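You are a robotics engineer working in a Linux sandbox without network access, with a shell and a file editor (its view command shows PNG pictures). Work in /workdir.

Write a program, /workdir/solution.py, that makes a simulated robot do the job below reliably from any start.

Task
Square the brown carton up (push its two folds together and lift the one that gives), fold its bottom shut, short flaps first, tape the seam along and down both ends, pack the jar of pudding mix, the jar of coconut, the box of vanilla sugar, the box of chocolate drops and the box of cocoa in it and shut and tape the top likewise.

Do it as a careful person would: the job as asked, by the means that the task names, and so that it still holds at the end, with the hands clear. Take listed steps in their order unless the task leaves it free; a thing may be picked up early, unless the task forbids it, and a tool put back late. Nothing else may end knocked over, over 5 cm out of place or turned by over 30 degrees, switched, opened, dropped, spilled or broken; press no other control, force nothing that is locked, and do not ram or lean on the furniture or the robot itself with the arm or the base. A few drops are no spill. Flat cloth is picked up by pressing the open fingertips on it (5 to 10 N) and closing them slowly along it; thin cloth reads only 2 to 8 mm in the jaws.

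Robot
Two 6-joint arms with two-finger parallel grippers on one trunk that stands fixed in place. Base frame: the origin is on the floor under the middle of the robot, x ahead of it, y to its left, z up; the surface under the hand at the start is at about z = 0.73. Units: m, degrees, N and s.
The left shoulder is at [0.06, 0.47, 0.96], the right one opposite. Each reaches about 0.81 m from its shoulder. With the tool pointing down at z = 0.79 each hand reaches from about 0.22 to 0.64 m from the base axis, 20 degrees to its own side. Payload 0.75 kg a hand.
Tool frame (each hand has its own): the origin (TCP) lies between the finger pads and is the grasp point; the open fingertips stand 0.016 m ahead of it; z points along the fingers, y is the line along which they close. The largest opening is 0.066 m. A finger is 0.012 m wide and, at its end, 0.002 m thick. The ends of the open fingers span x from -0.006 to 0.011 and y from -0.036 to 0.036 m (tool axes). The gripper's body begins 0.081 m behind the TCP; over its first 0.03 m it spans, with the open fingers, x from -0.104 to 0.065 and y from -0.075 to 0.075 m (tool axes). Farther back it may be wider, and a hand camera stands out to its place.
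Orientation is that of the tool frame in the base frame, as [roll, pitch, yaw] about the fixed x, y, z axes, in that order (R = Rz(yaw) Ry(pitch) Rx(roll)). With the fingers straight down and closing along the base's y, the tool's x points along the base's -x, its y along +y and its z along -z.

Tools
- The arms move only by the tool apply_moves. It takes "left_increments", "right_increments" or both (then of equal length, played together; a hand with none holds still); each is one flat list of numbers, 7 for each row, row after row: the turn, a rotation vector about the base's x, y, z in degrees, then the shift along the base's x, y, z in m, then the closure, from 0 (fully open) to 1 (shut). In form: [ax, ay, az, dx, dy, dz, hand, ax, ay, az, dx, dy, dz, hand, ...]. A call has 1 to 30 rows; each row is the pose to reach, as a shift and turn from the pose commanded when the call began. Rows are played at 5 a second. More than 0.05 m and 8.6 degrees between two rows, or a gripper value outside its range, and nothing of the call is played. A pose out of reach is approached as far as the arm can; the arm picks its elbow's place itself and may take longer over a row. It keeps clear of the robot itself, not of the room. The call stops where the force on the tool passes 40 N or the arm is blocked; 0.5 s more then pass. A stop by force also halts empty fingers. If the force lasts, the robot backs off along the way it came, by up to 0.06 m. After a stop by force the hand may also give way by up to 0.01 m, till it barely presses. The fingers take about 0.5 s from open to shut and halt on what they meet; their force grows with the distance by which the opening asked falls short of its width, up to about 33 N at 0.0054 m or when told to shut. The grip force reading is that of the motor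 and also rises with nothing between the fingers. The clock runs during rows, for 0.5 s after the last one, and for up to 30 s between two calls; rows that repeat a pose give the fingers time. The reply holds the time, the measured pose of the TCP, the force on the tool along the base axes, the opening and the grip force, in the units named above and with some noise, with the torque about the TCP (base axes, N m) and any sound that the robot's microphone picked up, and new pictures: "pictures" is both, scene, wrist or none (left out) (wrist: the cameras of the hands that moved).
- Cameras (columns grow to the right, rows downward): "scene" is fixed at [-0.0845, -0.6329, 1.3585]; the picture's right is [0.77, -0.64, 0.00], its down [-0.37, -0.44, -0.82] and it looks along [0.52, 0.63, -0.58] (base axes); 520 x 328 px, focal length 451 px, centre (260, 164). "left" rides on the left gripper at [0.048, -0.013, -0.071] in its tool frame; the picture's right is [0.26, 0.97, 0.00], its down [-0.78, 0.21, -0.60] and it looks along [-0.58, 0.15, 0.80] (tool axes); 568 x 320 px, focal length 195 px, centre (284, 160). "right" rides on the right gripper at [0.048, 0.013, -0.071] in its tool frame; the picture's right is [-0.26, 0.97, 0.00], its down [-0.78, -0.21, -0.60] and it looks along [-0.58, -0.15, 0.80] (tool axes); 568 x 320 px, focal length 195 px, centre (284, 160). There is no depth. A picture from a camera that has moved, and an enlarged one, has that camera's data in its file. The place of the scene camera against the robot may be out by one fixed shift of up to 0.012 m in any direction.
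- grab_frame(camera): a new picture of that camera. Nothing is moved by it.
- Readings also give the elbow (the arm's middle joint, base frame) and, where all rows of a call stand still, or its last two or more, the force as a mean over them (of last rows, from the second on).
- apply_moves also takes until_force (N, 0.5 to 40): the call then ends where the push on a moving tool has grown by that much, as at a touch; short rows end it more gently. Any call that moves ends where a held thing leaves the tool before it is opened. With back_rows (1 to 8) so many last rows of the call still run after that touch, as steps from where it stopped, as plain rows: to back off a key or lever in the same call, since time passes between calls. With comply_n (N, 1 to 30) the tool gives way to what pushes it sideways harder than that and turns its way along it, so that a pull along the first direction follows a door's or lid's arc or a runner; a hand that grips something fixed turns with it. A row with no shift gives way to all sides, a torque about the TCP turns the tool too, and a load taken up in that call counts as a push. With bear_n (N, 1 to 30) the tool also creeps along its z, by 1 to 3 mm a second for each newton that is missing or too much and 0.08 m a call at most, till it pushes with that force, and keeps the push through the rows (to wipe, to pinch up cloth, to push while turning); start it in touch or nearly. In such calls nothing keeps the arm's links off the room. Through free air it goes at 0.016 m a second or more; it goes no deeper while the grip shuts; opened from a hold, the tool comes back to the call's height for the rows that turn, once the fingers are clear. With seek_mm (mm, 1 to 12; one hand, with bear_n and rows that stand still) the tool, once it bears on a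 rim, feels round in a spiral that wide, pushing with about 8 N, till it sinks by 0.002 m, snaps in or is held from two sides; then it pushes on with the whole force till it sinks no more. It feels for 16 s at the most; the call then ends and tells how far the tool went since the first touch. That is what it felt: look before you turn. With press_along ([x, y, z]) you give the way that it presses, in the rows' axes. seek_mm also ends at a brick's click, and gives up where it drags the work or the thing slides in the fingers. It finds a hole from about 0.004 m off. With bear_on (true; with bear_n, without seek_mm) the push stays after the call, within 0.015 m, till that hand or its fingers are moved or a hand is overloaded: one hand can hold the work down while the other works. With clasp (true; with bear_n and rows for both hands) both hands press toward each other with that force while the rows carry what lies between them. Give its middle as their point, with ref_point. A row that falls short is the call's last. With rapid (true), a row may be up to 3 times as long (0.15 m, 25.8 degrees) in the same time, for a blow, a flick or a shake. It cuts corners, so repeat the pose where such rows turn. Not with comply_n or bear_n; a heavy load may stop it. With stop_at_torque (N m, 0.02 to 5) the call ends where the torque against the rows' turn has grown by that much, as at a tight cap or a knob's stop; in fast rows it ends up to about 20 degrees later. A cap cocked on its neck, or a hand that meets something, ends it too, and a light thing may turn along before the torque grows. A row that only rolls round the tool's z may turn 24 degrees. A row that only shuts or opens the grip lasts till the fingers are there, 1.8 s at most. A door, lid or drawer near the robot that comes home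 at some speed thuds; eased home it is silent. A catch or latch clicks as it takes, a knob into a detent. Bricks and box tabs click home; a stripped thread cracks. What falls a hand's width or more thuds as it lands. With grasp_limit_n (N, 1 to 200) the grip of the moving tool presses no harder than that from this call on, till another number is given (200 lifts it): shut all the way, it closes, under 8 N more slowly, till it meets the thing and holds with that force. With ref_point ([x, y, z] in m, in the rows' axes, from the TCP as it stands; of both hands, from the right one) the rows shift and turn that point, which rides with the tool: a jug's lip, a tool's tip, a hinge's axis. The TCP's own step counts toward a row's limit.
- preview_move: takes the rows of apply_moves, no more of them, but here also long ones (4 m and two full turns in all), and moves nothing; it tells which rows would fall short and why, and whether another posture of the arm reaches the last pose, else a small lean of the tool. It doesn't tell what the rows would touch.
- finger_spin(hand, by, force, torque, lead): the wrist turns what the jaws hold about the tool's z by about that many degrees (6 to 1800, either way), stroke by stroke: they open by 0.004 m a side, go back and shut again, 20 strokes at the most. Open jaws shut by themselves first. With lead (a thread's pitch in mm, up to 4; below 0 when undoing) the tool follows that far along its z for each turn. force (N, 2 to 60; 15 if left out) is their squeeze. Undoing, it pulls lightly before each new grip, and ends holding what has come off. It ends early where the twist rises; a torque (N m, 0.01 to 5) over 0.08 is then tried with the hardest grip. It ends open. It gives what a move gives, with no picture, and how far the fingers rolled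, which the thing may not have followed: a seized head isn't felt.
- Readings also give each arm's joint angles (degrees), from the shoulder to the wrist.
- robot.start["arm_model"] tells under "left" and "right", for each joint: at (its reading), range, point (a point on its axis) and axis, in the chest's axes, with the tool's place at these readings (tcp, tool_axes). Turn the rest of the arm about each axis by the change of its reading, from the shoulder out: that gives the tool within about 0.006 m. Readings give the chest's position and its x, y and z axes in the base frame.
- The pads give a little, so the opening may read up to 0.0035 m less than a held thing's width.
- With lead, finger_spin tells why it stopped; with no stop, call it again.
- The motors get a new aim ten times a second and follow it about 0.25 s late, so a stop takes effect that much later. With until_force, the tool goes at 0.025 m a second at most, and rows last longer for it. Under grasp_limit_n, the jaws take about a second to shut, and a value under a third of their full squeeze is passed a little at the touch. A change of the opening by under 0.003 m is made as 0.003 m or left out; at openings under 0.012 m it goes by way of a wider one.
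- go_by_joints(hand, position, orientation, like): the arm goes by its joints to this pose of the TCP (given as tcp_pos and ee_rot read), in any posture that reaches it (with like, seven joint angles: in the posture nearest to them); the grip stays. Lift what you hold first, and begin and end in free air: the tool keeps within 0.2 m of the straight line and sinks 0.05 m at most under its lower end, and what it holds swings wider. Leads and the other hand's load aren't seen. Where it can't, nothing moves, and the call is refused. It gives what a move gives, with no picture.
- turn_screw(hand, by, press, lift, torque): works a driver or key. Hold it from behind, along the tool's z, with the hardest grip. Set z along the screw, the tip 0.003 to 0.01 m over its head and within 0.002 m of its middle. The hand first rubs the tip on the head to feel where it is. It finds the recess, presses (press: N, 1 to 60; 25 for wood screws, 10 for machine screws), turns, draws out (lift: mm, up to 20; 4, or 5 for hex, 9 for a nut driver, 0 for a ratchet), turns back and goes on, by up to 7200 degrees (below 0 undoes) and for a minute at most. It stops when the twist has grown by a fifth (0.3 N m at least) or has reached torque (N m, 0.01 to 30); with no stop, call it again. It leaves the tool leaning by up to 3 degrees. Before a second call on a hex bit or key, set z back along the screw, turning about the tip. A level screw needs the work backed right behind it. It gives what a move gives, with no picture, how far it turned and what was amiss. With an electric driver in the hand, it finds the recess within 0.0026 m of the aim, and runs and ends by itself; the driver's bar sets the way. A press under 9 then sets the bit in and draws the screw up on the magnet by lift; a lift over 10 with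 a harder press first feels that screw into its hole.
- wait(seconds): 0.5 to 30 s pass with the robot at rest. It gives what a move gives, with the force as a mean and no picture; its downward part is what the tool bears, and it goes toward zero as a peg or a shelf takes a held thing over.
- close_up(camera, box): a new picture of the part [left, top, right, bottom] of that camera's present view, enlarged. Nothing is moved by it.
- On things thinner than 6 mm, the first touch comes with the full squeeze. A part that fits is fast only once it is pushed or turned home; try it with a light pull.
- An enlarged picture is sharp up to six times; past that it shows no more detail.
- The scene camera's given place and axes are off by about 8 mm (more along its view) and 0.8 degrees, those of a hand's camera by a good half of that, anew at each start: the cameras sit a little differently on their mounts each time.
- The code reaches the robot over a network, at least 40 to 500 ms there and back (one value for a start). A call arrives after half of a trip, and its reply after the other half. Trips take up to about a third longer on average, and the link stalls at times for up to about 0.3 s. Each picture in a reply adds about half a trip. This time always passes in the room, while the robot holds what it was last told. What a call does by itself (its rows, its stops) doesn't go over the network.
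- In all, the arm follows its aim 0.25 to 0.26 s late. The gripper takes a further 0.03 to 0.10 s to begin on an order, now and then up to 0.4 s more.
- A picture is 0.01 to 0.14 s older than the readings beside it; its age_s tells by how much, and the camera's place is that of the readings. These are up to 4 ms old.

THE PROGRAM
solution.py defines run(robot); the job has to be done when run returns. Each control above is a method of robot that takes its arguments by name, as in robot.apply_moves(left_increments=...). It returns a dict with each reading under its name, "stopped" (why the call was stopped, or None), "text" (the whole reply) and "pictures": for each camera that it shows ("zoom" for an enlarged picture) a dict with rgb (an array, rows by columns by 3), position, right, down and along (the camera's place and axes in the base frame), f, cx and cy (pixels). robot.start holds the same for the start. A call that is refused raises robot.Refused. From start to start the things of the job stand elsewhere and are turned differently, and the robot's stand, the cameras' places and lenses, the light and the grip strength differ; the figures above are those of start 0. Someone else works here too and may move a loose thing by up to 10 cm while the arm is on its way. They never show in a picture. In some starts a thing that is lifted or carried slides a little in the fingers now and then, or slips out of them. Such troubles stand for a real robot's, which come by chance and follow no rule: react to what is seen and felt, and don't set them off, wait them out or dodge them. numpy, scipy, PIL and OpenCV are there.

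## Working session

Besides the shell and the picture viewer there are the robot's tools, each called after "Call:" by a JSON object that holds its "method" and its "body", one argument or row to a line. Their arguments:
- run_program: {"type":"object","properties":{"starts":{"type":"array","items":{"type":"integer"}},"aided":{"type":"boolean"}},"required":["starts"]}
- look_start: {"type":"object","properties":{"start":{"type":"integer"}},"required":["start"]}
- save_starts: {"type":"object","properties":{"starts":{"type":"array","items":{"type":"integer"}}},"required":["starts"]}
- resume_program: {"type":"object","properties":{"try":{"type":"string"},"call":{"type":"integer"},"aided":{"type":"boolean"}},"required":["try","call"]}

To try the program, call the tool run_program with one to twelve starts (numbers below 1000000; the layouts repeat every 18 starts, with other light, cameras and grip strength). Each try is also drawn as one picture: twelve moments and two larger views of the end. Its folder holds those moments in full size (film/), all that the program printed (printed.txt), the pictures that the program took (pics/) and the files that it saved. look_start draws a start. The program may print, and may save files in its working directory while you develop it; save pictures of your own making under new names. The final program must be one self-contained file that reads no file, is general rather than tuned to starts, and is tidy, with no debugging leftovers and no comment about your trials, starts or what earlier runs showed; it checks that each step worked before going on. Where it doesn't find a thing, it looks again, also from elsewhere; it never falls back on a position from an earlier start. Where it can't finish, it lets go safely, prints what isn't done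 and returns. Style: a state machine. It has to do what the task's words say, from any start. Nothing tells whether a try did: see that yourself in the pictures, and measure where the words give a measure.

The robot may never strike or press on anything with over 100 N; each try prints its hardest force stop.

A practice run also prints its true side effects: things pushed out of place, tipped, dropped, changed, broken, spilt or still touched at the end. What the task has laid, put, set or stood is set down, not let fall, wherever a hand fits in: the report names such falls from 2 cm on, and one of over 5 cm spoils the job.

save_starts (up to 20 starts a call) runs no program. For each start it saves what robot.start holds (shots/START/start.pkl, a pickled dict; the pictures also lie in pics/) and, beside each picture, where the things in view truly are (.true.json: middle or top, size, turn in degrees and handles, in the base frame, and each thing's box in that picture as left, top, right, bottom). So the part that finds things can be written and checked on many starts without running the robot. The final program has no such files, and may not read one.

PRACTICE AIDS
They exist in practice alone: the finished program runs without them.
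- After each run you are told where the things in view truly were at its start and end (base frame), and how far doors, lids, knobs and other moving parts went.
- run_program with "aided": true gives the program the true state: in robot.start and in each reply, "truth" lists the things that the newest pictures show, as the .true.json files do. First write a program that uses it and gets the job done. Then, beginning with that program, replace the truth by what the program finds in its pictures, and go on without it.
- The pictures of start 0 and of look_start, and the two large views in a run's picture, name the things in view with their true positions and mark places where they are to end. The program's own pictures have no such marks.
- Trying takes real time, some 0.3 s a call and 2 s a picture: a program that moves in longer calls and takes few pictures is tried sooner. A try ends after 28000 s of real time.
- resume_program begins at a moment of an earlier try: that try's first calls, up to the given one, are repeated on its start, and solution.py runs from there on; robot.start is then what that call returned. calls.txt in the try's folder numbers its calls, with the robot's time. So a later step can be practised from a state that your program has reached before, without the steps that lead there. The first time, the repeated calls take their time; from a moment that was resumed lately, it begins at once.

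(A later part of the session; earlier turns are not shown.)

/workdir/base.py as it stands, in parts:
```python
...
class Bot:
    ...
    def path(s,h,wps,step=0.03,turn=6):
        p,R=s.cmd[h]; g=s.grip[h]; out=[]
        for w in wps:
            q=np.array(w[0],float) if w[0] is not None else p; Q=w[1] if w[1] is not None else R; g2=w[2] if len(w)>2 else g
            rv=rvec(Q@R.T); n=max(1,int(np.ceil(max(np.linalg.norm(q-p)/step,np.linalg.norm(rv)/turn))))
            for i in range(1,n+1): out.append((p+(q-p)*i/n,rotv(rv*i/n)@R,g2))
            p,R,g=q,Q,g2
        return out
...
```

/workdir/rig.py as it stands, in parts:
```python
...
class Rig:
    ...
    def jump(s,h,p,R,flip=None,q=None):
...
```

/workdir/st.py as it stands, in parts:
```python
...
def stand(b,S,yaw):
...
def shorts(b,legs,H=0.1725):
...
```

```bash
cd /workdir; ls; cat solution.py
```

```text
__pycache__
base.py
kin.py
last.sh
lay.py
mont.py
out.sh
pics
rig.py
runs
shots
solution.py
st.py
start0
view
vis.py
import sys; sys.path.insert(0,'/workdir')
from st import *
def run(robot):
    b=Rig(robot)
    b.jump(L,[0.3,0.2,1.05],DOWN)
    stand(b,np.array([0.44,-0.10,TABLE]),0)
    shorts(b,[(45,0),(-10,0),(90,0),(20,0),(90,10),(20,0),(135,0),(30,0),(135,10),(30,0)])
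```

```bash
cd /workdir; cat base.py; cat kin.py; cat rig.py
```

```text
import numpy as np, json, pickle
from scipy.spatial.transform import Rotation as Rot
np.set_printoptions(precision=4,suppress=True,linewidth=200)
def rotv(v): return Rot.from_rotvec(np.radians(np.asarray(v,float))).as_matrix()
def rvec(R): return np.degrees(Rot.from_matrix(R).as_rotvec())
def rpy(a): return Rot.from_euler('xyz',a,degrees=True).as_matrix()
def Rz(a): return rotv([0,0,a])
def Ry(a): return rotv([0,a,0])
def Rx(a): return rotv([a,0,0])
DOWN=np.diag([-1.,1,-1])
def unit(v): v=np.asarray(v,float); return v/np.linalg.norm(v)
def frame(z,y):
    z=unit(z); y=np.asarray(y,float); y=unit(y-z*(y@z)); return np.column_stack([np.cross(y,z),y,z])
class Bot:
    def __init__(s,robot):
        s.r=robot; s.last=robot.start; s.cmd={}; s.grip={'left':0.,'right':0.}; s.log=[]
        for h in ('left','right'): s.cmd[h]=s.pose(h)
    def pose(s,h): return np.array(s.last[h+'_tcp_pos'],float),rpy(s.last[h+'_ee_rot'])
    def take(s,r):
        s.last={**s.last,**r}; return r
    def path(s,h,wps,step=0.03,turn=6):
        p,R=s.cmd[h]; g=s.grip[h]; out=[]
        for w in wps:
            q=np.array(w[0],float) if w[0] is not None else p; Q=w[1] if w[1] is not None else R; g2=w[2] if len(w)>2 else g
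            rv=rvec(Q@R.T); n=max(1,int(np.ceil(max(np.linalg.norm(q-p)/step,np.linalg.norm(rv)/turn))))
            for i in range(1,n+1): out.append((p+(q-p)*i/n,rotv(rv*i/n)@R,g2))
            p,R,g=q,Q,g2
        return out
    def play(s,rows,**kw):
        n=max(len(v) for v in rows.values())
        rows={h:v+[v[-1]]*(n-len(v)) for h,v in rows.items()}
        pics=kw.pop('pictures','none')
        for a in range(0,n,30):
            args={}
            for h,v in rows.items():
                p0,R0=s.cmd[h]
                args[h+'_increments']=[float(x) for p,R,g in v[a:a+30] for x in (*rvec(R@R0.T),*(p-p0),g)]
            r=s.take(s.r.apply_moves(**args,pictures=pics if a+30>=n else 'none',**kw))
            for h,v in rows.items():
                p,R,g=v[a:a+30][-1]; s.cmd[h]=(p,R); s.grip[h]=g
            if r['stopped']:
                print('STOP',r['stopped'])
                for h in rows: s.cmd[h]=s.pose(h)
                break
        return r
    def move(s,h,wps,step=0.03,turn=6,**kw): return s.play({h:s.path(h,wps,step,turn)},**kw)
    def show(s,h,tag=''):
        p,R=s.pose(h); c,C=s.cmd[h]
        print(tag,h,'t',s.last['clock'],'p',p,'err',p-c,np.round(rvec(R@C.T),1),'F',s.last[h+'_wrist_force'],'op',s.last[h+'_opening'],'q',s.last[h+'_joint angles'])
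def tr(r,pat='carton',short=True):
    out=[]
    for t in r.get('truth',[]):
        if pat in t['name'] and 'inside' not in t['name'] and 'leaflet' not in t['name']:
            n=''.join(w[0] if w not in('back','bottom') else w[:2] for w in t['name'].replace('brown carton','').split()) or 'C'
            out.append(f"{n}={t['now']:.1f}" if 'now' in t else f"{n}:{t['centre']} yaw {t.get('yaw')} tilt {t.get('tilt')}")
    return ' '.join(sorted(out))
def thing(r,name):
    for t in r.get('truth',[]):
        if t['name']==name: return t
CAM={'left':np.array([0.048,-0.013,-0.071]),'right':np.array([0.048,0.013,-0.071])}
def zoom(robot,cam,pic,P,half):
    d=np.asarray(P)-pic['position']; z=d@pic['along']; u=pic['cx']+pic['f']*(d@pic['right'])/z; v=pic['cy']+pic['f']*(d@pic['down'])/z
    h=half*pic['f']/z; H,W=pic['rgb'].shape[:2]
    box=[int(max(0,u-h*1.6)),int(max(0,v-h)),int(min(W,u+h*1.6)),int(min(H,v+h))]
    try: return robot.close_up(camera=cam,box=box)
    except robot.Refused as e: print(e)
def aim(h,tgt,yaw,el,dist):
    a=Rz(yaw)@np.array([np.cos(np.radians(el)),0,-np.sin(np.radians(el))])
    R=Rz(yaw)@Ry(-(90-el)+15)@DOWN
    return tgt-a*dist-R@CAM[h],R
sn=lambda a:np.sin(np.radians(a)); cs=lambda a:np.cos(np.radians(a))
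def angs(r):
    o={}
    for t in r.get('truth',[]):
        if 'now' in t and 'carton' in t['name']:
            w=t['name'].split()[2:]; o[w[0][0]+('w' if w[1]=='wall' else w[1][0].upper())]=t['now']
    if 'bw' in o: o['w']=round(180-o.pop('bw'),1)
    for k in ('lw','rw'):
        if k in o: o['w']=o.pop(k)
    return ' '.join(f'{k}={v}' for k,v in sorted(o.items()) if abs(v)>0.25 or k=='w')
from base import *
LU,OFF,LF,LT=0.305941,11.3099,0.3,0.1997
LIM=np.array([[-175,175],[-104,70],[2,178],[-175,175],[-105,126],[-175,175]],float)
SG={'left':-1,'right':1}
SH={'left':np.array([0.06,0.47,0.96]),'right':np.array([0.06,-0.47,0.96])}
T0=np.array([[0,0,1],[0,1,0],[-1,0,0]],float)   # tool axes in the last link's axes
def fk(h,q,full=False):
    s=SG[h]; R=Rz(s*q[0]); e=SH[h]+R@Ry(q[1]+OFF)@[0,0,LU]
    R=R@Ry(q[1]+q[2]-90); w=e+R@[LF,0,0]
    R=R@Rx(s*q[3])@Ry(q[4])@Rx(s*q[5]); p=w+R@[LT,0,0]
    return (p,R@T0,e,w) if full else (p,R@T0)
def ik(h,p,R,near=None,flip=None):
    s=SG[h]; w=np.asarray(p)-R[:,2]*LT-SH[h]; r=np.hypot(w[0],w[1]); d=np.linalg.norm(w)
    if d>LU+LF-1e-4: return None
    hd=np.degrees(np.arctan2(w[1],w[0]))
    a=np.degrees(np.arccos((LU**2+d*d-LF**2)/(2*LU*d))); b=np.degrees(np.arccos((LU**2+LF**2-d*d)/(2*LU*LF)))
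    q2=np.degrees(np.arctan2(r,w[2]))-a-OFF; q3=180-b+OFF
    M=(Rz(hd)@Ry(q2+q3-90)).T@R@T0.T
    q5=np.degrees(np.arccos(np.clip(M[0,0],-1,1))); q4=np.degrees(np.arctan2(M[1,0],-M[2,0])); q6=np.degrees(np.arctan2(M[0,1],M[0,2]))
    wrap=lambda a:(a+180)%360-180
    c=[np.array([s*hd,q2,q3,s*q4,q5,s*q6]),np.array([s*hd,q2,q3,wrap(s*q4+180),-q5,wrap(s*q6+180)])]
    if flip is not None: return c[flip]
    if near is None: return min(c,key=lambda q:abs(q[3]))
    for q in c: q[[3,5]]=near[[3,5]]+wrap(q[[3,5]]-near[[3,5]])
    return min(c,key=lambda q:np.abs(q-near).sum())
def margin(q): return -99 if q is None else float(min((q-LIM[:,0]).min(),(LIM[:,1]-q).min()))
def q6(r,h): q=r[h+'_joint angles']; return np.array([q[0],q[1],*q[3:]])
class KBot(Bot):
    def play(s,rows,**kw):
        for h,v in rows.items():
            q=q6(s.last,h); worst=(99,None)
            for p,R,g in v:
                n=ik(h,p,R,q)
                if margin(n)<worst[0]: worst=(margin(n),n,p)
                if n is not None: q=n
            if worst[0]<2: print('MARGIN',h,worst)
        r=Bot.play(s,rows,**kw)
        for h in rows:
            e=np.linalg.norm(s.pose(h)[0]-s.cmd[h][0])
            if e>0.025: print('FAR',h,s.pose(h)[0]-s.cmd[h][0],r['text'][:300])
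        return r
def tip(p,R,g=1): return (p-R@[0.002,0,0.016],R,g)
def jac(h,q):
    p,R=fk(h,q); J=np.zeros((6,6))
    for j in range(6):
        d=np.array(q,float); d[j]+=0.01; p2,R2=fk(h,d)
        J[:3,j]=(p2-p)/np.radians(0.01); J[3:,j]=rvec(R2@R.T)/0.01
    return J
def rot(axis,deg):
    c,s=np.cos(np.radians(deg)),np.sin(np.radians(deg)); i,j=(axis+1)%3,(axis+2)%3
    M=np.eye(3); M[i,i]=M[j,j]=c; M[j,i]=s; M[i,j]=-s; return M
def chain(h,q):
    s=SG[h]; R1=rot(2,s*q[0]); e=SH[h]+R1@rot(1,q[1]+OFF)[:,2]*LU
    R3=R1@rot(1,q[1]+q[2]-90); w=e+R3[:,0]*LF; R4=R3@rot(0,s*q[3]); R6=R4@rot(1,q[4])@rot(0,s*q[5]); p=w+R6[:,0]*LT
    ax=np.array([[0,0,s],R1[:,1],R1[:,1],s*R3[:,0],R4[:,1],s*R6[:,0]]); arm=p-np.array([SH[h],SH[h],e,w,w,w])
    return p,R6@T0,np.vstack([np.cross(ax,arm).T*np.radians(1000),ax.T]),e,w
def follow(h,p,R,q0):
    """joints for the pose, near q0; the forearm roll is damped near the wrist singularity"""
    q=ik(h,p,R,q0)
    if q is None or (abs(q[3]-q0[3])<12 and abs(q[4])>3): return q
    q=q0.copy(); D=np.diag([0,0,0,0.12,0,0])
    for _ in range(6):
        p1,R1,J,_,_=chain(h,q)
        q=q+np.linalg.lstsq(np.vstack([J,D]),np.r_[(p-p1)*1000,rvec(R@R1.T),D@(q0-q)],rcond=None)[0]
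    return q
from kin import *
L,R_='left','right'
PLAY=np.array([0.2,0.9,0.5,0.33,0.38,0.3]); SAG=np.array([0,1.2,0.2,0,0.1,0])
Z=np.array([0,0,1.])
class Arm:
    def __init__(s,h,r):
        s.h=h; s.grip=0.; s.bias=-SAG.copy(); s.sync(r)
    def sync(s,r):
        s.q=q6(r,s.h); s.sent=(np.array(r[s.h+'_tcp_pos']),rpy(r[s.h+'_ee_rot'])); s.way=np.zeros(6); s.p,s.R=s.sent
    def aim(s,q):
        s.way=np.clip(s.way+(q-s.q)/0.15,-1,1); s.q=q
        return fk(s.h,q+s.way*PLAY+s.bias)
class Rig:
    def __init__(s,robot):
        s.r=robot; s.last=dict(robot.start); s.arm={h:Arm(h,robot.start) for h in SG}; s.pics={}
    def take(s,r):
        s.last.update(r); s.pics.update(r.get('pictures') or {}); return r
    def pose(s,h): return np.array(s.last[h+'_tcp_pos'],float),rpy(s.last[h+'_ee_rot'])
    def force(s,h): return np.array(s.last[h+'_wrist_force'])
    def jump(s,h,p,R,flip=None,q=None):
        a=s.arm[h]
        if q is None: q=ik(h,p,R,a.q if flip is None else None,flip)
        if margin(q)<2: print('JUMP MARGIN',h,q)
        e=Rot.from_matrix(R).as_euler('xyz',degrees=True)
        r=s.take(s.r.go_by_joints(hand=h,position=[float(x) for x in p],orientation=[float(x) for x in e],like=[float(x) for x in (q[0],q[1],0,*q[2:])]))
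        if r['stopped']: print('STOP',r['stopped']); a.sync(r); return r
        a.q=q6(r,h); a.way=np.zeros(6); a.sent=a.p,a.R=np.array(p,float),R
        return r
    def split(s,rows):
        out={h:[] for h in rows}; at={h:s.arm[h].sent for h in rows}
        for i in range(len(next(iter(rows.values())))):
            d={h:(v[i][0]-at[h][0],rvec(v[i][1]@at[h][1].T)) for h,v in rows.items()}
            n=int(max(max(np.linalg.norm(dp)/0.048,np.linalg.norm(rv)/8.3) for dp,rv in d.values()))+1
            for h,(dp,rv) in d.items():
                out[h]+=[(at[h][0]+dp*k/n,rotv(rv*k/n)@at[h][1],rows[h][i][2]) for k in range(1,n+1)]; at[h]=rows[h][i][:2]
        return out
    def send(s,rows,pictures='none',**kw):
        rows=s.split(rows); n=len(next(iter(rows.values())))
        for k in range(0,n,30):
            args={}
            for h,v in rows.items():
                p0,R0=s.arm[h].sent
                args[h+'_increments']=[float(x) for p,R,g in v[k:k+30] for x in (*rvec(R@R0.T),*(p-p0),g)]
            r=s.take(s.r.apply_moves(**args,pictures=pictures if k+30>=n else 'none',**kw))
            for h,v in rows.items(): s.arm[h].sent=v[k:k+30][-1][:2]
            if 'as far as the arm can' in r['text']:
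                print('SHORT',r['text'].split('as far as the arm can')[1][:160]); r['stopped']=r['stopped'] or 'short'
            if r['stopped']:
                print('STOP',r['stopped'][:150])
                for h in rows: s.arm[h].sync(r)
                break
        return r
    def go(s,*keys,step=0.025,turn=5,fine=0,**kw):
        """keys: dicts hand -> (p,R[,grip])"""
        hands=[h for h in SG if any(h in k for k in keys)]; rows={h:[] for h in hands}; low=99
        for key in keys:
            ends={}; n=key.get('rows',1)
            for h in hands:
                a=s.arm[h]; w=key.get(h,(None,None))
                p=a.p if w[0] is None else np.array(w[0],float); R=a.R if w[1] is None else w[1]
                if len(w)>2: a.grip=w[2]
                rv=rvec(R@a.R.T); ends[h]=(a.p,a.R,p-a.p,rv); a.p,a.R=p,R
                n=max(n,int(np.ceil(max(np.linalg.norm(ends[h][2])/key.get('step',step),np.linalg.norm(rv)/turn))))
            for i in range(1,n+1):
                for h in hands:
                    a=s.arm[h]; p0,R0,dp,rv=ends[h]; p,R=p0+dp*i/n,rotv(rv*i/n)@R0
                    q=follow(h,p,R,a.q)
                    if margin(q)<min(low,2): low=margin(q); bad=(h,q,p)
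                    rows[h].append((*(a.aim(q) if q is not None else (p,R)),a.grip))
        if low<2: print('MARGIN',bad)
        r=s.send(rows,**({**kw,'pictures':'none'} if fine else kw))
        for i in range(fine):
            if r['stopped']: break
            r=s.trim(hands,pictures=kw.get('pictures','none') if i==fine-1 else 'none')
        for h in hands:
            if np.linalg.norm(s.pose(h)[0]-s.arm[h].p)>0.025: print('FAR',h,s.pose(h)[0]-s.arm[h].p)
        return r
    def swing(s,goals,speed=1.0,**kw):
        """goals: hand -> list of joint vectors"""
        rows={}
        for h,qs in goals.items():
            a=s.arm[h]; rows[h]=[]
            for q in qs:
                q0=a.q; T=[fk(h,q0+(q-q0)*t) for t in np.linspace(0,1,11)]
                d=max(max(np.linalg.norm(x[0]-y[0])/0.03,np.linalg.norm(rvec(x[1]@y[1].T))/6) for x,y in zip(T,T[1:]))*10
                n=int(np.ceil(max(d,np.abs(q-q0).max()/10,1)/speed))
                rows[h]+=[(*a.aim(q0+(q-q0)*i/n),a.grip) for i in range(1,n+1)]
            a.p,a.R=fk(h,a.q)
        n=max(len(v) for v in rows.values())
        r=s.send({h:v+v[-1:]*(n-len(v)) for h,v in rows.items()},**kw)
        for h in goals:
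            if np.abs(q6(r,h)-s.arm[h].q).max()>6: print('SWING OFF',h,q6(r,h),s.arm[h].q)
        return r
    def trim(s,hands,**kw):
        rows={}
        for h in hands:
            a=s.arm[h]; e=np.clip(a.q-q6(s.last,h),-2,2)
            a.bias=a.bias+e*0.6; a.way=np.clip(a.way+np.where(np.abs(e)>0.15,np.sign(e),0),-1,1)
            rows[h]=[(*a.aim(a.q),a.grip)]
        return s.send(rows,**kw)
    def err(s,h):
        p,R=s.pose(h); return np.r_[(p-s.arm[h].p)*1000,rvec(R@s.arm[h].R.T)].round(1)
    def look(s,cam): return s.take(s.r.grab_frame(camera=cam))
```

```bash
cd /workdir; cat st.py; cat vis.py; cat out.sh; cat mont.py; cat lay.py
```

```text
from rig import *
z=Z; TABLE=0.73
def low(p,R,op):  # the tip of the finger on the -y side at p
    return (p-R@[0.002,-op/2,0.016],R,1-op/0.066)
def model(th):
    d=np.array([0,-cs(th),sn(th)]); n=np.array([0,sn(th),cs(th)]); h=np.array([0,0,0.0035]); V=np.array([0,0.11,0])
    return {'front':(h/2,-Z,0.0505),'back':(h*1.5+0.15*d,Z,0.0505),'left':(h+V+0.075*d+0.00175*n,n,0.047),'right':(h-V+0.075*d-0.00175*n,-n,0.047)}
TH=[2.]
def true_pose(r):
    T={t['name'][13:]:t for t in r['truth'] if t['name'].startswith('brown carton ') and 'now' in t}
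    for k in ('left wall','right wall','back wall'):
        if k in T: TH[0]=180-T[k]['now'] if k=='back wall' else T[k]['now']
    M=model(TH[0]); A=[]; B=[]; U=np.array([1.,0,0])
    for k,t in T.items():
        w=k.split(); c,n,e=M[w[0]]
        if w[1]=='wall': A.append(c); B.append(t['centre']); continue
        sg=1 if w[1]=='top' else -1
        A+=[c+sg*e*U,c+sg*(e+0.0375*cs(t['now']))*U-n*0.0375*sn(t['now'])]; B+=[t['pivot'],t['centre']]
    A=np.array(A); B=np.array(B); G=Rot.align_vectors(B-B.mean(0),A-A.mean(0))[0].as_matrix()
    return B.mean(0)-G@A.mean(0),G
def fr(b):
    C,G=true_pose(b.look('scene')); C[2]=TABLE; return C,Rz(np.degrees(np.arctan2(G[1,0],G[0,0])))
def rep(b,tag,cam='scene'):
    r=b.look(cam)
    try: C,G=true_pose(r); M=C+G@(model(TH[0])['front'][0]+model(TH[0])['back'][0])/2; s=f'mid {M.round(3)} u {G[:,0].round(2)} v {G[:,1].round(2)}'
    except Exception: s=''
    print(tag,angs(r),'|',s,'FL',b.force(L).round(),'FR',b.force(R_).round(),b.err(L)[:3].round(),b.err(R_)[:3].round())
def up(b,h,d): return {h:(b.arm[h].p+z*d,None)}
def drag(b,C1,yaw):
    C,G=fr(b); G1=Rz(yaw); o=np.array([0,-0.11,0.])
    b.jump(R_,C+G@o+z*0.12,G@DOWN)
    b.go({R_:(C+G@o+z*0.04,G@DOWN,0)},{R_:(C+G@o+z*0.015,None),'step':0.008},{R_:(C1+G1@o+z*0.015,G1@DOWN),'step':0.012},{R_:(C1+G1@o+z*0.12,None)})
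def pry(b):
    C,G=fr(b); u,v,_=G.T; P=lambda a,c,h: C+G@[a,c,h]; V=0.02
    RL=frame(u*sn(30)-v*sn(15)-z*0.83,u); RR=frame(v*cs(52)-z*sn(52),v)
    b.jump(L,*tip(P(-0.14,V,0.1),RL)[:2]); b.jump(R_,*tip(P(-0.112,-0.275,0.08),RR)[:2])
    b.go({L:tip(P(-0.14,V,0.015),RL)},{L:tip(P(-0.14,V,-0.003),RL),'step':0.005})
    zl=b.pose(L)[0][2]; dz=zl-tip(P(0,0,0),RL)[0][2]; print('dz',dz)
    b.go({L:tip(P(-0.137,V,dz+0.009),RL)},{L:tip(P(-0.133,V,dz+0.0055),RL)},step=0.004); print('over',b.pose(L)[0][2]-zl)
    b.go({L:tip(P(-0.121,V,dz+0.0055),RL)},step=0.004); print('push',b.pose(L)[0][2]-zl)
    b.go({L:tip(P(-0.123,V,dz-0.011),RL)},step=0.004); print('pin',b.pose(L)[0][2]-zl)
    C,G=fr(b); u,v,_=G.T
    b.go({R_:tip(P(-0.112,-0.275,0.015),RR)},{R_:tip(P(-0.112,-0.275,0.0),RR),'step':0.005},{R_:tip(P(-0.112,-0.25,0.001),RR),'step':0.005}); rep(b,'under')
    arc=lambda th,bias=0.018: {R_:tip(P(-0.110,-0.11-0.15*cs(th)+bias,0.15*sn(th)-0.008),RR)}
    b.go(arc(10),arc(20),arc(30),step=0.006); rep(b,30)
    b.go(arc(40),step=0.006); rep(b,40)
    b.go(arc(50),step=0.006); rep(b,50)
    b.go(arc(40,0.01),arc(30,0.0),arc(25,-0.02),{R_:tip(P(-0.11,-0.28,0.12),RR)},step=0.01); rep(b,'back')
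    b.go({L:tip(P(-0.14,V,0.012),RL)},{L:tip(P(-0.16,V,0.06),RL)},{L:tip(P(-0.16,V+0.05,0.16),RL)},step=0.012); rep(b,'free')
def square(b,legs):
    C,G=fr(b); u,v,_=G.T; P=lambda a,c,h: C+G@[a,c,h]
    hl=lambda el: frame(-v*cs(el)-z*sn(el),v)
    RL=hl(52); RR=frame(v*cs(72)-z*sn(72),v)
    b.jump(L,*tip(P(0,0.13,0.12),RL)[:2]); b.jump(R_,*low(P(0,-0.28,0.12),RR,0.066)[:2])
    def right(th):
        top=0.007+0.15*sn(th); s=0.02
        y=-0.11-0.15*cs(th)-0.0035*sn(th)+s/np.tan(np.radians(max(th,72)))
        return low(P(0,y+np.interp(th,[15,30,90,110],[0.005,0.012,0.006,0.003]),top-s+np.interp(th,[60,90],[0.0,-0.012])),RR,0.066)
    def left(th):
        k=np.interp(th,[92,100],[0,1])
        return tip(P(0,0.111+0.05*k,-0.003+0.02*k),RL)
    a=legs[0]
    b.go({L:tip(P(0,0.125,0.0),RL),R_:low(P(0,-0.272,0.15*sn(a)-0.013),RR,0.066)},step=0.015)
    b.go({L:left(a),R_:right(a)},step=0.006); rep(b,'set')
    for a,e in zip(legs,legs[1:]):
        b.go(*[{L:left(t),R_:right(t)} for t in np.linspace(a,e,int(abs(e-a)/3)+1)[1:]]); rep(b,e)
    b.go({L:tip(P(0,0.17,0.1),RL),R_:(b.arm[R_].p-v*0.02+z*0.04,None)},{R_:(b.arm[R_].p-v*0.08+z*0.08,None)}); rep(b,'free')
def overbend(b,th0,th1,hold):
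    C,G=fr(b); u,v,_=G.T; P=lambda a,c,h: C+G@[a,c,h]
    RR=frame(v*cs(72)-z*sn(72),v)
    def right(th,dz):
        top=0.007+0.15*sn(th); s=0.02
        y=-0.11-0.15*cs(th)-0.0035*sn(th)+s/np.tan(np.radians(max(th,72)))
        return {R_:low(P(0,y,top-s+dz),RR,0.066)}
    b.go(right(th0-4,0.03)); b.go(right(th0-2,0),right(th0,-0.012),*[right(t,-0.014) for t in np.arange(th0+2,th1+1,3)],step=0.008); rep(b,th1)
    if hold: b.r.wait(seconds=hold); rep(b,'held')
    b.go(*[right(t,-0.005) for t in np.arange(th1,85,-4)],right(80,0.01),right(78,0.04)); rep(b,'free')
def stand(b,S,yaw):
    C,G=fr(b); u,v,_=G.T; P=lambda a,c,h: C+G@[a,c,h]
    vm=-0.15*cs(TH[0]); R0=frame(u,-z); p0=P(-0.10,vm,0.1555)
    q=ik(R_,p0-u*0.06,R0,np.array([70,0,130,90,80,0.])); print(q)
    b.go(up(b,R_,0.1)); b.jump(R_,p0-u*0.06+z*0.06,R0,q=ik(R_,p0-u*0.06+z*0.06,R0,q))
    b.go({R_:(p0-u*0.06,R0,0.3)},{R_:(p0,R0),'step':0.015},fine=1); b.go({R_:(None,None,1),'rows':3}); print('open',b.last['right_opening'])
    y0=np.degrees(np.arctan2(u[1],u[0])); p1=S+Rz(yaw)@[0.077,0,0]; keys=[]
    for a in np.arange(5,91,5):
        k=a/90; p=p0+(p1-p0)*k; p[2]=TABLE+0.2255*sn(a)+0.1555*cs(a)+0.015
        keys.append({R_:(p,Rz((yaw-y0)*k)@rotv(v*a)@R0)})
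    b.go(*keys[:9]); rep(b,'half'); b.go(*keys[9:]); rep(b,'hang')
    b.go(up(b,R_,-0.017),step=0.005); rep(b,'down'); b.go({R_:(None,None,0.4),'rows':3},up(b,R_,0.06)); rep(b,'stood')
def seat(b):
    """centre on the table and axes (x along the seam) of the standing carton"""
    C,G=true_pose(b.look('scene')); M=C+G@(model(TH[0])['front'][0]+model(TH[0])['back'][0])/2
    a=np.degrees(np.arctan2(G[1,1],G[0,1])); a=(a+45)%180-45
    return np.array([M[0],M[1],TABLE]),Rz(a)
def shorts(b,legs,H=0.1725):
    S,G=seat(b); t=G[:,0]; side={L:1,R_:-1}
    def pose(h,f,r=0.052):
        e=side[h]*t; d=-e*sn(f)+z*cs(f); n=e*cs(f)+z*sn(f)
        el=np.interp(f,[0,90,135],[45,55,62])
        return tip(S+e*0.11+z*H+d*r+n*0.005,frame(-e*cs(el)-z*sn(el),e*side[h]))
    for h in side:
        p,R,g=pose(h,-25); b.jump(h,p+z*0.06,R)
    b.go({h:pose(h,-25) for h in side}); a=-25
    for e,hold in legs:
        b.go(*[{h:pose(h,f) for h in side} for f in np.linspace(a,e,int(abs(e-a)/8)+2)[1:]]); a=e
        if hold: b.r.wait(seconds=hold)
        rep(b,e)
import numpy as np, json, cv2
from PIL import Image, ImageDraw
def load(path):
    path=path.replace('.png','')
    c=json.load(open(path+'.json')); c['rgb']=np.array(Image.open(path+'.png').convert('RGB'))
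    for k in ('position','right','down','along'): c[k]=np.array(c[k],float)
    return c
def proj(c,P):
    d=np.asarray(P,float)-c['position']; z=d@c['along']
    return np.stack([c['cx']+c['f']*(d@c['right'])/z,c['cy']+c['f']*(d@c['down'])/z],-1)
def ray(c,u,v): 
    d=c['along']+c['right']*(u-c['cx'])/c['f']+c['down']*(v-c['cy'])/c['f']; return d/np.linalg.norm(d)
def hit(c,u,v,z):
    d=ray(c,u,v); return c['position']+d*(z-c['position'][2])/d[2]
def ortho(c,o,ex,ey,xr,yr,res=0.0005,grid=0.01,gain=1.0):
    xs=np.arange(xr[0],xr[1],res); ys=np.arange(yr[1],yr[0],-res)
    X,Y=np.meshgrid(xs,ys); P=np.asarray(o)+X[...,None]*np.asarray(ex)+Y[...,None]*np.asarray(ey)
    uv=proj(c,P).astype(np.float32)-0.5
    im=cv2.remap(c['rgb'],uv[...,0],uv[...,1],cv2.INTER_CUBIC)
    im=Image.fromarray(np.clip(im*gain,0,255).astype(np.uint8)); d=ImageDraw.Draw(im,'RGBA')
    if grid:
        for x in np.arange(np.ceil(xr[0]/grid),xr[1]/grid)*grid:
            u=(x-xr[0])/res; m=round(x/grid)%5==0; d.line([u,0,u,im.height],fill=(0,255,255,110 if m else 40))
            if m: d.text((u+2,2),'%.0f'%(x*1000),fill=(255,255,0))
        for y in np.arange(np.ceil(yr[0]/grid),yr[1]/grid)*grid:
            v=(yr[1]-y)/res; m=round(y/grid)%5==0; d.line([0,v,im.width,v],fill=(0,255,255,110 if m else 40))
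            if m: d.text((2,v+2),'%.0f'%(y*1000),fill=(255,255,0))
    return im
cut -c1-${2:-220} $(ls -d /workdir/runs/* | tail -1)/printed.txt | tail -${1:-60}
import sys
from PIL import Image, ImageDraw
def mont(paths,out,cols=2,scale=1.0,labels=None):
    ims=[Image.open(p).convert('RGB') for p in paths]
    ims=[i.resize((int(i.width*scale),int(i.height*scale)),Image.LANCZOS) for i in ims]
    w=max(i.width for i in ims);h=max(i.height for i in ims)
    rows=(len(ims)+cols-1)//cols
    M=Image.new('RGB',(w*cols,h*rows))
    d=ImageDraw.Draw(M)
    for k,i in enumerate(ims):
        M.paste(i,((k%cols)*w,(k//cols)*h))
        d.text(((k%cols)*w+3,(k//cols)*h+3),labels[k] if labels else '/'.join(paths[k].split('/')[-3:]),fill=(255,255,0))
    M.save(out)
if __name__=='__main__':
    mont(sys.argv[4:],sys.argv[1],int(sys.argv[2]),float(sys.argv[3]))
import json,glob,numpy as np,cv2,pickle
from vis import *
from base import *
def truth(s):
    T={}
    for f in glob.glob(f'shots/{s}/pics/*.true.json'):
        d=json.load(open(f))
        for t in (d if isinstance(d,list) else d.get('things',d)): T[t['name']]=t
    return T
if __name__=='__main__':
    ims=[]
    for s in range(18):
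        T=truth(s); c=load(f'shots/{s}/pics/000_scene')
        im=np.array(ortho(c,[0,0,0.73],[0,-1,0],[1,0,0],(-0.55,0.85),(0.05,0.95),res=0.0035,grid=0))
        im=np.clip(im*(150/np.percentile(im,80)),0,255).astype(np.uint8)
        for x in np.arange(0.1,1,0.1): cv2.line(im,(0,int((0.95-x)/0.0035)),(6,int((0.95-x)/0.0035)),(255,255,0))
        for y in (-0.47,0,0.47): cv2.circle(im,(int((0.55-y)/0.0035),int((0.95-0.06)/0.0035)),3,(0,255,255),-1)
        cv2.circle(im,(int((0.55-0)/0.0035),int((0.95-0.4)/0.0035)),2,(0,255,0),-1)
        cv2.putText(im,str(s),(8,16),0,0.6,(255,255,0),2); ims.append(im)
        t=T['brown carton inside']; G=Rz(t['yaw']+90); C=np.array([*t['top'][:2],0])+0.045*G[:,0]
        g=T.get('red tape gun'); lf=[v for k,v in T.items() if 'leaflet' in k]
        print(s,C[:2].round(3),t['yaw']+90,'gun',g and (g['centre'][:2],g['yaw']),'leaf',lf and (lf[0]['centre'][:2],lf[0].get('yaw'),lf[0].get('size')))
    ims+= [ims[0]*0]*2
    Image.fromarray(np.vstack([np.hstack(ims[i:i+4]) for i in range(0,20,4)])).save('view/a.png')
```

```bash
cd /workdir; python lay.py; cat shots/1/pics/000_scene.true.json | head -c 7000
```

```text
0 [ 0.425 -0.115] 0.0 gun None leaf []
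1 [ 0.349 -0.221] 14.0 gun None leaf ([0.728, -0.344], -97.0, [0.42, 0.193, 0.265])
2 [ 0.475 -0.065] 0.0 gun None leaf []
3 [ 0.295 -0.153] 2.0 gun None leaf ([0.637, -0.24], -91.0, [0.42, 0.193, 0.265])
4 [ 0.397 -0.267] -4.0 gun None leaf ([0.704, -0.29], -90.0, [0.42, 0.193, 0.265])
5 [ 0.364 -0.14 ] 4.0 gun None leaf []
6 [ 0.478 -0.081] 10.0 gun None leaf []
7 [ 0.42  -0.304] -27.0 gun ([0.558, -0.69], 13.0) leaf []
8 [ 0.388 -0.12 ] -4.0 gun ([0.436, -0.532], -9.0) leaf []
9 [ 0.488 -0.117] -13.0 gun None leaf []
10 [ 0.32  -0.133] 16.0 gun ([0.426, -0.463], 10.0) leaf []
11 [ 0.473 -0.099] 9.0 gun None leaf []
12 [ 0.399 -0.211] -13.0 gun ([0.494, -0.615], 17.0) leaf []
13 [ 0.357 -0.221] 25.0 gun None leaf []
14 [ 0.375 -0.265] 0.0 gun ([0.404, -0.681], 10.0) leaf []
15 [ 0.411 -0.166] 5.0 gun None leaf ([0.797, -0.151], -103.0, [0.42, 0.193, 0.265])
16 [ 0.367 -0.149] 16.0 gun None leaf []
17 [ 0.355 -0.101] 21.0 gun None leaf []
{"time_s": 0.0, "things": [{"name": "jar of pudding mix", "centre": [0.57, 0.091, 0.763], "size": [0.054, 0.054, 0.066], "yaw": -45.0, "tilt": 0, "foot_top_z": [0.73, 0.796], "box": [249, 88, 266, 112]}, {"name": "brown carton inside", "top": [0.305, -0.232, 0.808], "size": [0.208, 0.138], "yaw": -76.0}, {"name": "jar of coconut", "centre": [0.331, 0.013, 0.763], "size": [0.054, 0.054, 0.066], "yaw": 103.0, "tilt": 0, "foot_top_z": [0.73, 0.796], "box": [263, 164, 281, 186]}, {"name": "box of vanilla sugar", "centre": [0.553, -0.076, 0.748], "size": [0.07, 0.04, 0.036], "yaw": 114.0, "tilt": 0, "foot_top_z": [0.73, 0.766], "box": [296, 103, 321, 124]}, {"name": "box of chocolate drops", "centre": [0.441, 0.024, 0.749], "size": [0.08, 0.045, 0.038], "yaw": -95.0, "tilt": 0, "foot_top_z": [0.73, 0.768], "box": [259, 131, 287, 153]}, {"name":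 "box of cocoa", "centre": [0.309, 0.091, 0.761], "size": [0.052, 0.045, 0.062], "yaw": -104.0, "tilt": 0, "foot_top_z": [0.73, 0.792], "box": [233, 166, 256, 190]}, {"name": "brown carton back wall", "centre": [0.385, -0.367, 0.741], "moves": "turns", "axis": [-0.97, -0.25, 0.0], "pivot": [0.412, -0.473, 0.739], "now": 178.0, "shut_open": [90.0, 0.0], "box": [357, 158, 436, 197]}, {"name": "brown carton back top flap", "centre": [0.471, -0.345, 0.741], "handles": [[0.5, -0.337, 0.741]], "moves": "turns", "axis": [-0.25, 0.97, 0.0], "pivot": [0.434, -0.354, 0.741], "now": 0.0, "shut_open": [90.0, 0.0], "box": [355, 137, 427, 165]}, {"name": "brown carton left wall", "centre": [0.339, -0.187, 0.738], "moves": "turns", "axis": [-0.97, -0.25, 0.0], "pivot": [0.358, -0.26, 0.739], "now": 2.0, "shut_open": [90.0, 0.0], "box": [310, 166, 363, 202]}, {"name": "brown carton back bottom flap", "centre": [0.299, -0.389, 0.741], "handles": [[0.279, -0.431, 0.741]], "moves": "turns", "axis": [0.25, -0.97, 0.0], "pivot": [0.336, -0.379, 0.741], "now": 0.0, "shut_open": [90.0, 0.0], "box": [365, 190, 440, 222]}, {"name": "brown carton front top flap", "centre": [0.434, -0.199, 0.732], "handles": [[0.463, -0.192, 0.732]], "moves": "turns", "axis": [0.25, -0.97, 0.0], "pivot": [0.397, -0.209, 0.732], "now": 0.0, "shut_open": [90.0, 0.0], "box": [307, 143, 359, 170]}, {"name": "brown carton left top flap", "centre": [0.421, -0.166, 0.738], "handles": [[0.45, -0.159, 0.738]], "moves": "turns", "axis": [-0.25, 0.97, -0.03], "pivot": [0.384, -0.176, 0.738], "now": 0.0, "shut_open": [90.0, 0.0], "box": [308, 143, 357, 171]}, {"name": "brown carton front bottom flap", "centre": [0.262, -0.243, 0.732], "handles": [[0.224, -0.216, 0.732]], "moves": "turns", "axis": [-0.25, 0.97, 0.0], "pivot":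 [0.299, -0.234, 0.732], "now": 0.0, "shut_open": [90.0, 0.0], "box": [315, 197, 386, 228]}, {"name": "brown carton left bottom flap", "centre": [0.257, -0.208, 0.738], "handles": [[0.234, -0.239, 0.739]], "moves": "turns", "axis": [0.25, -0.97, 0.03], "pivot": [0.294, -0.199, 0.738], "now": 0.0, "shut_open": [90.0, 0.0], "box": [315, 196, 367, 226]}, {"name": "carton leaflet", "centre": [0.728, -0.344, 0.863], "size": [0.42, 0.193, 0.265], "yaw": -97.0, "tilt": 0, "foot_top_z": [0.73, 0.995], "box": [326, 0, 506, 109]}]}
```

View /workdir/view/a.png

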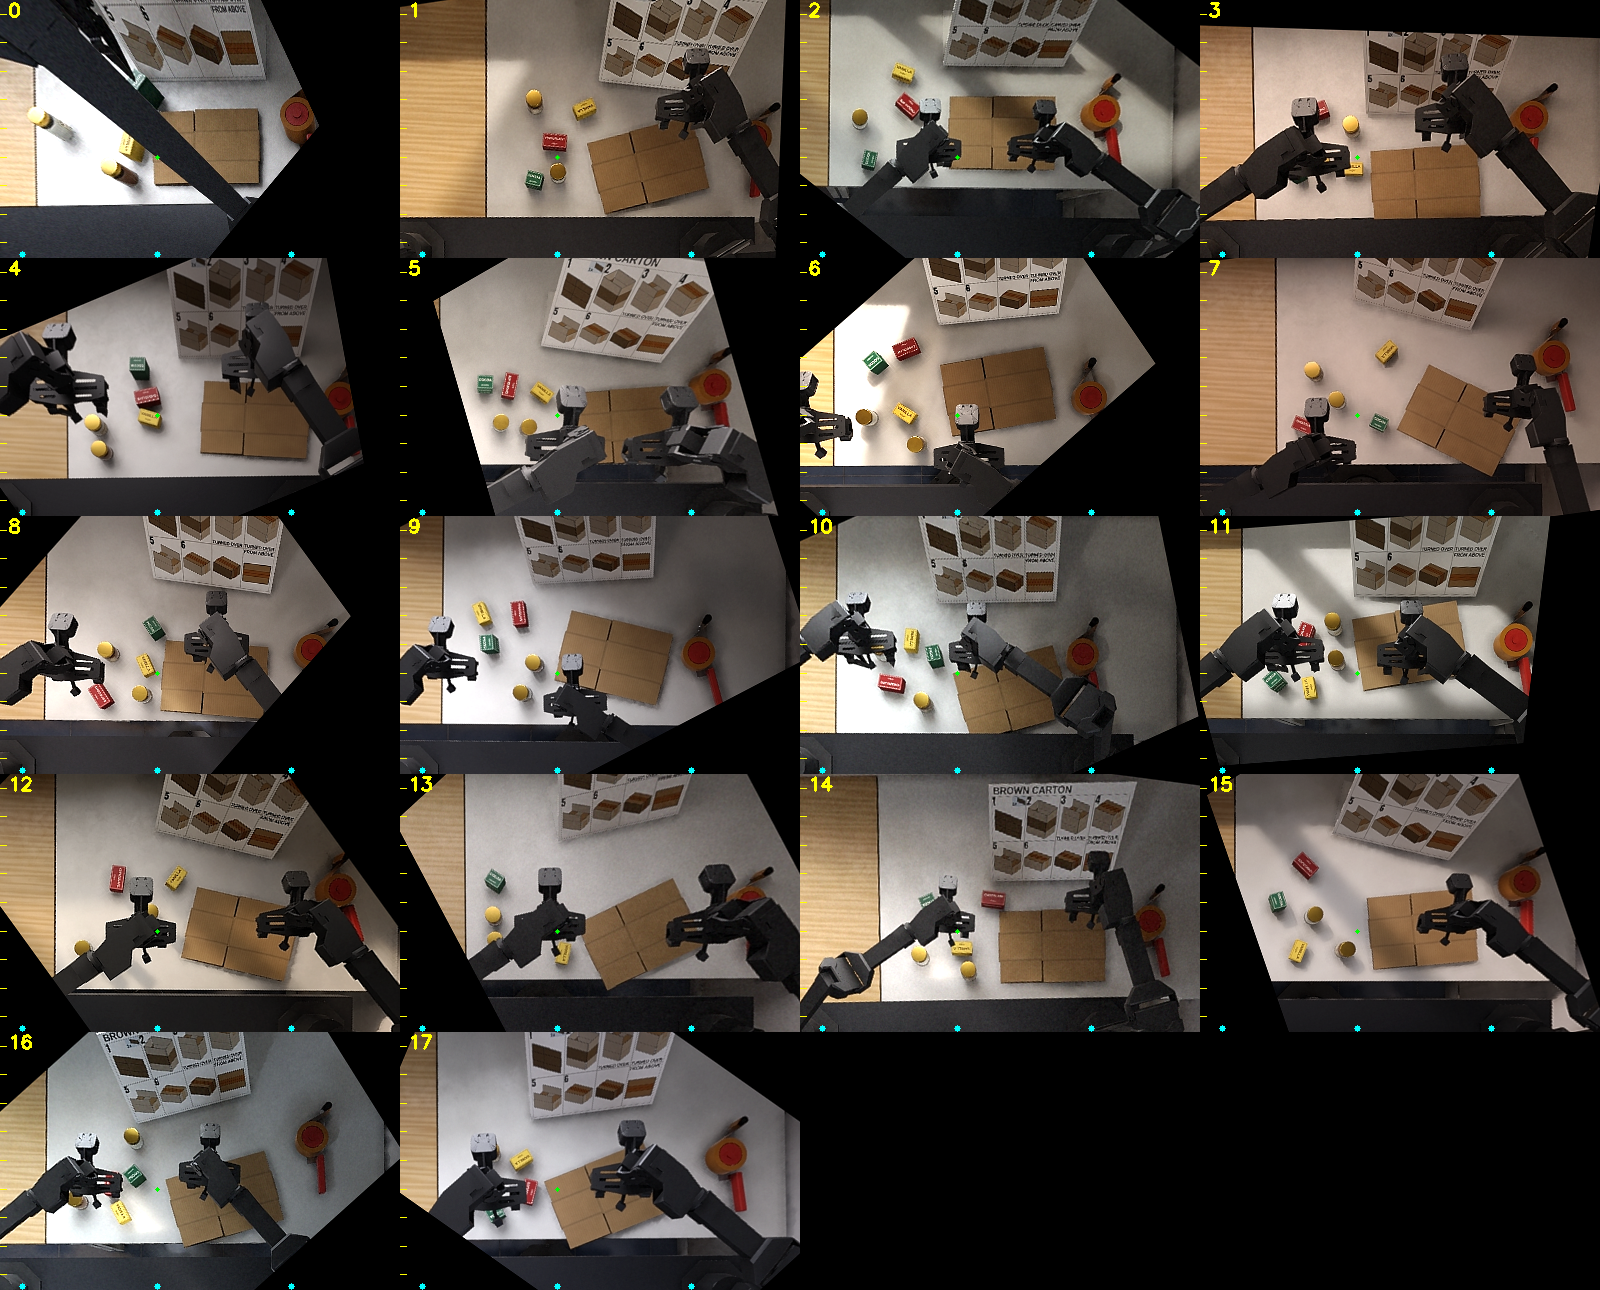

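```bash
cd /workdir; sed -i 's/q=ik(R_,p0-u\*0.06,R0,np.array(\[70,0,130,90,80,0.\])); print(q)/q=ik(R_,p0-u*0.06,R0,flip=0); print(q)/' st.py
cat > solution.py <<'E'
import sys; sys.path.insert(0,'/workdir')
from st import *
def run(robot):
    b=Rig(robot)
    b.jump(L,[0.3,0.2,1.05],DOWN)
    stand(b,np.array([0.42,-0.19,TABLE]),10)
    shorts(b,[(45,0),(-10,0),(90,0),(20,0),(90,10),(20,0),(135,0),(30,0),(135,10),(30,0)])
E
```

```text
(no output)
```

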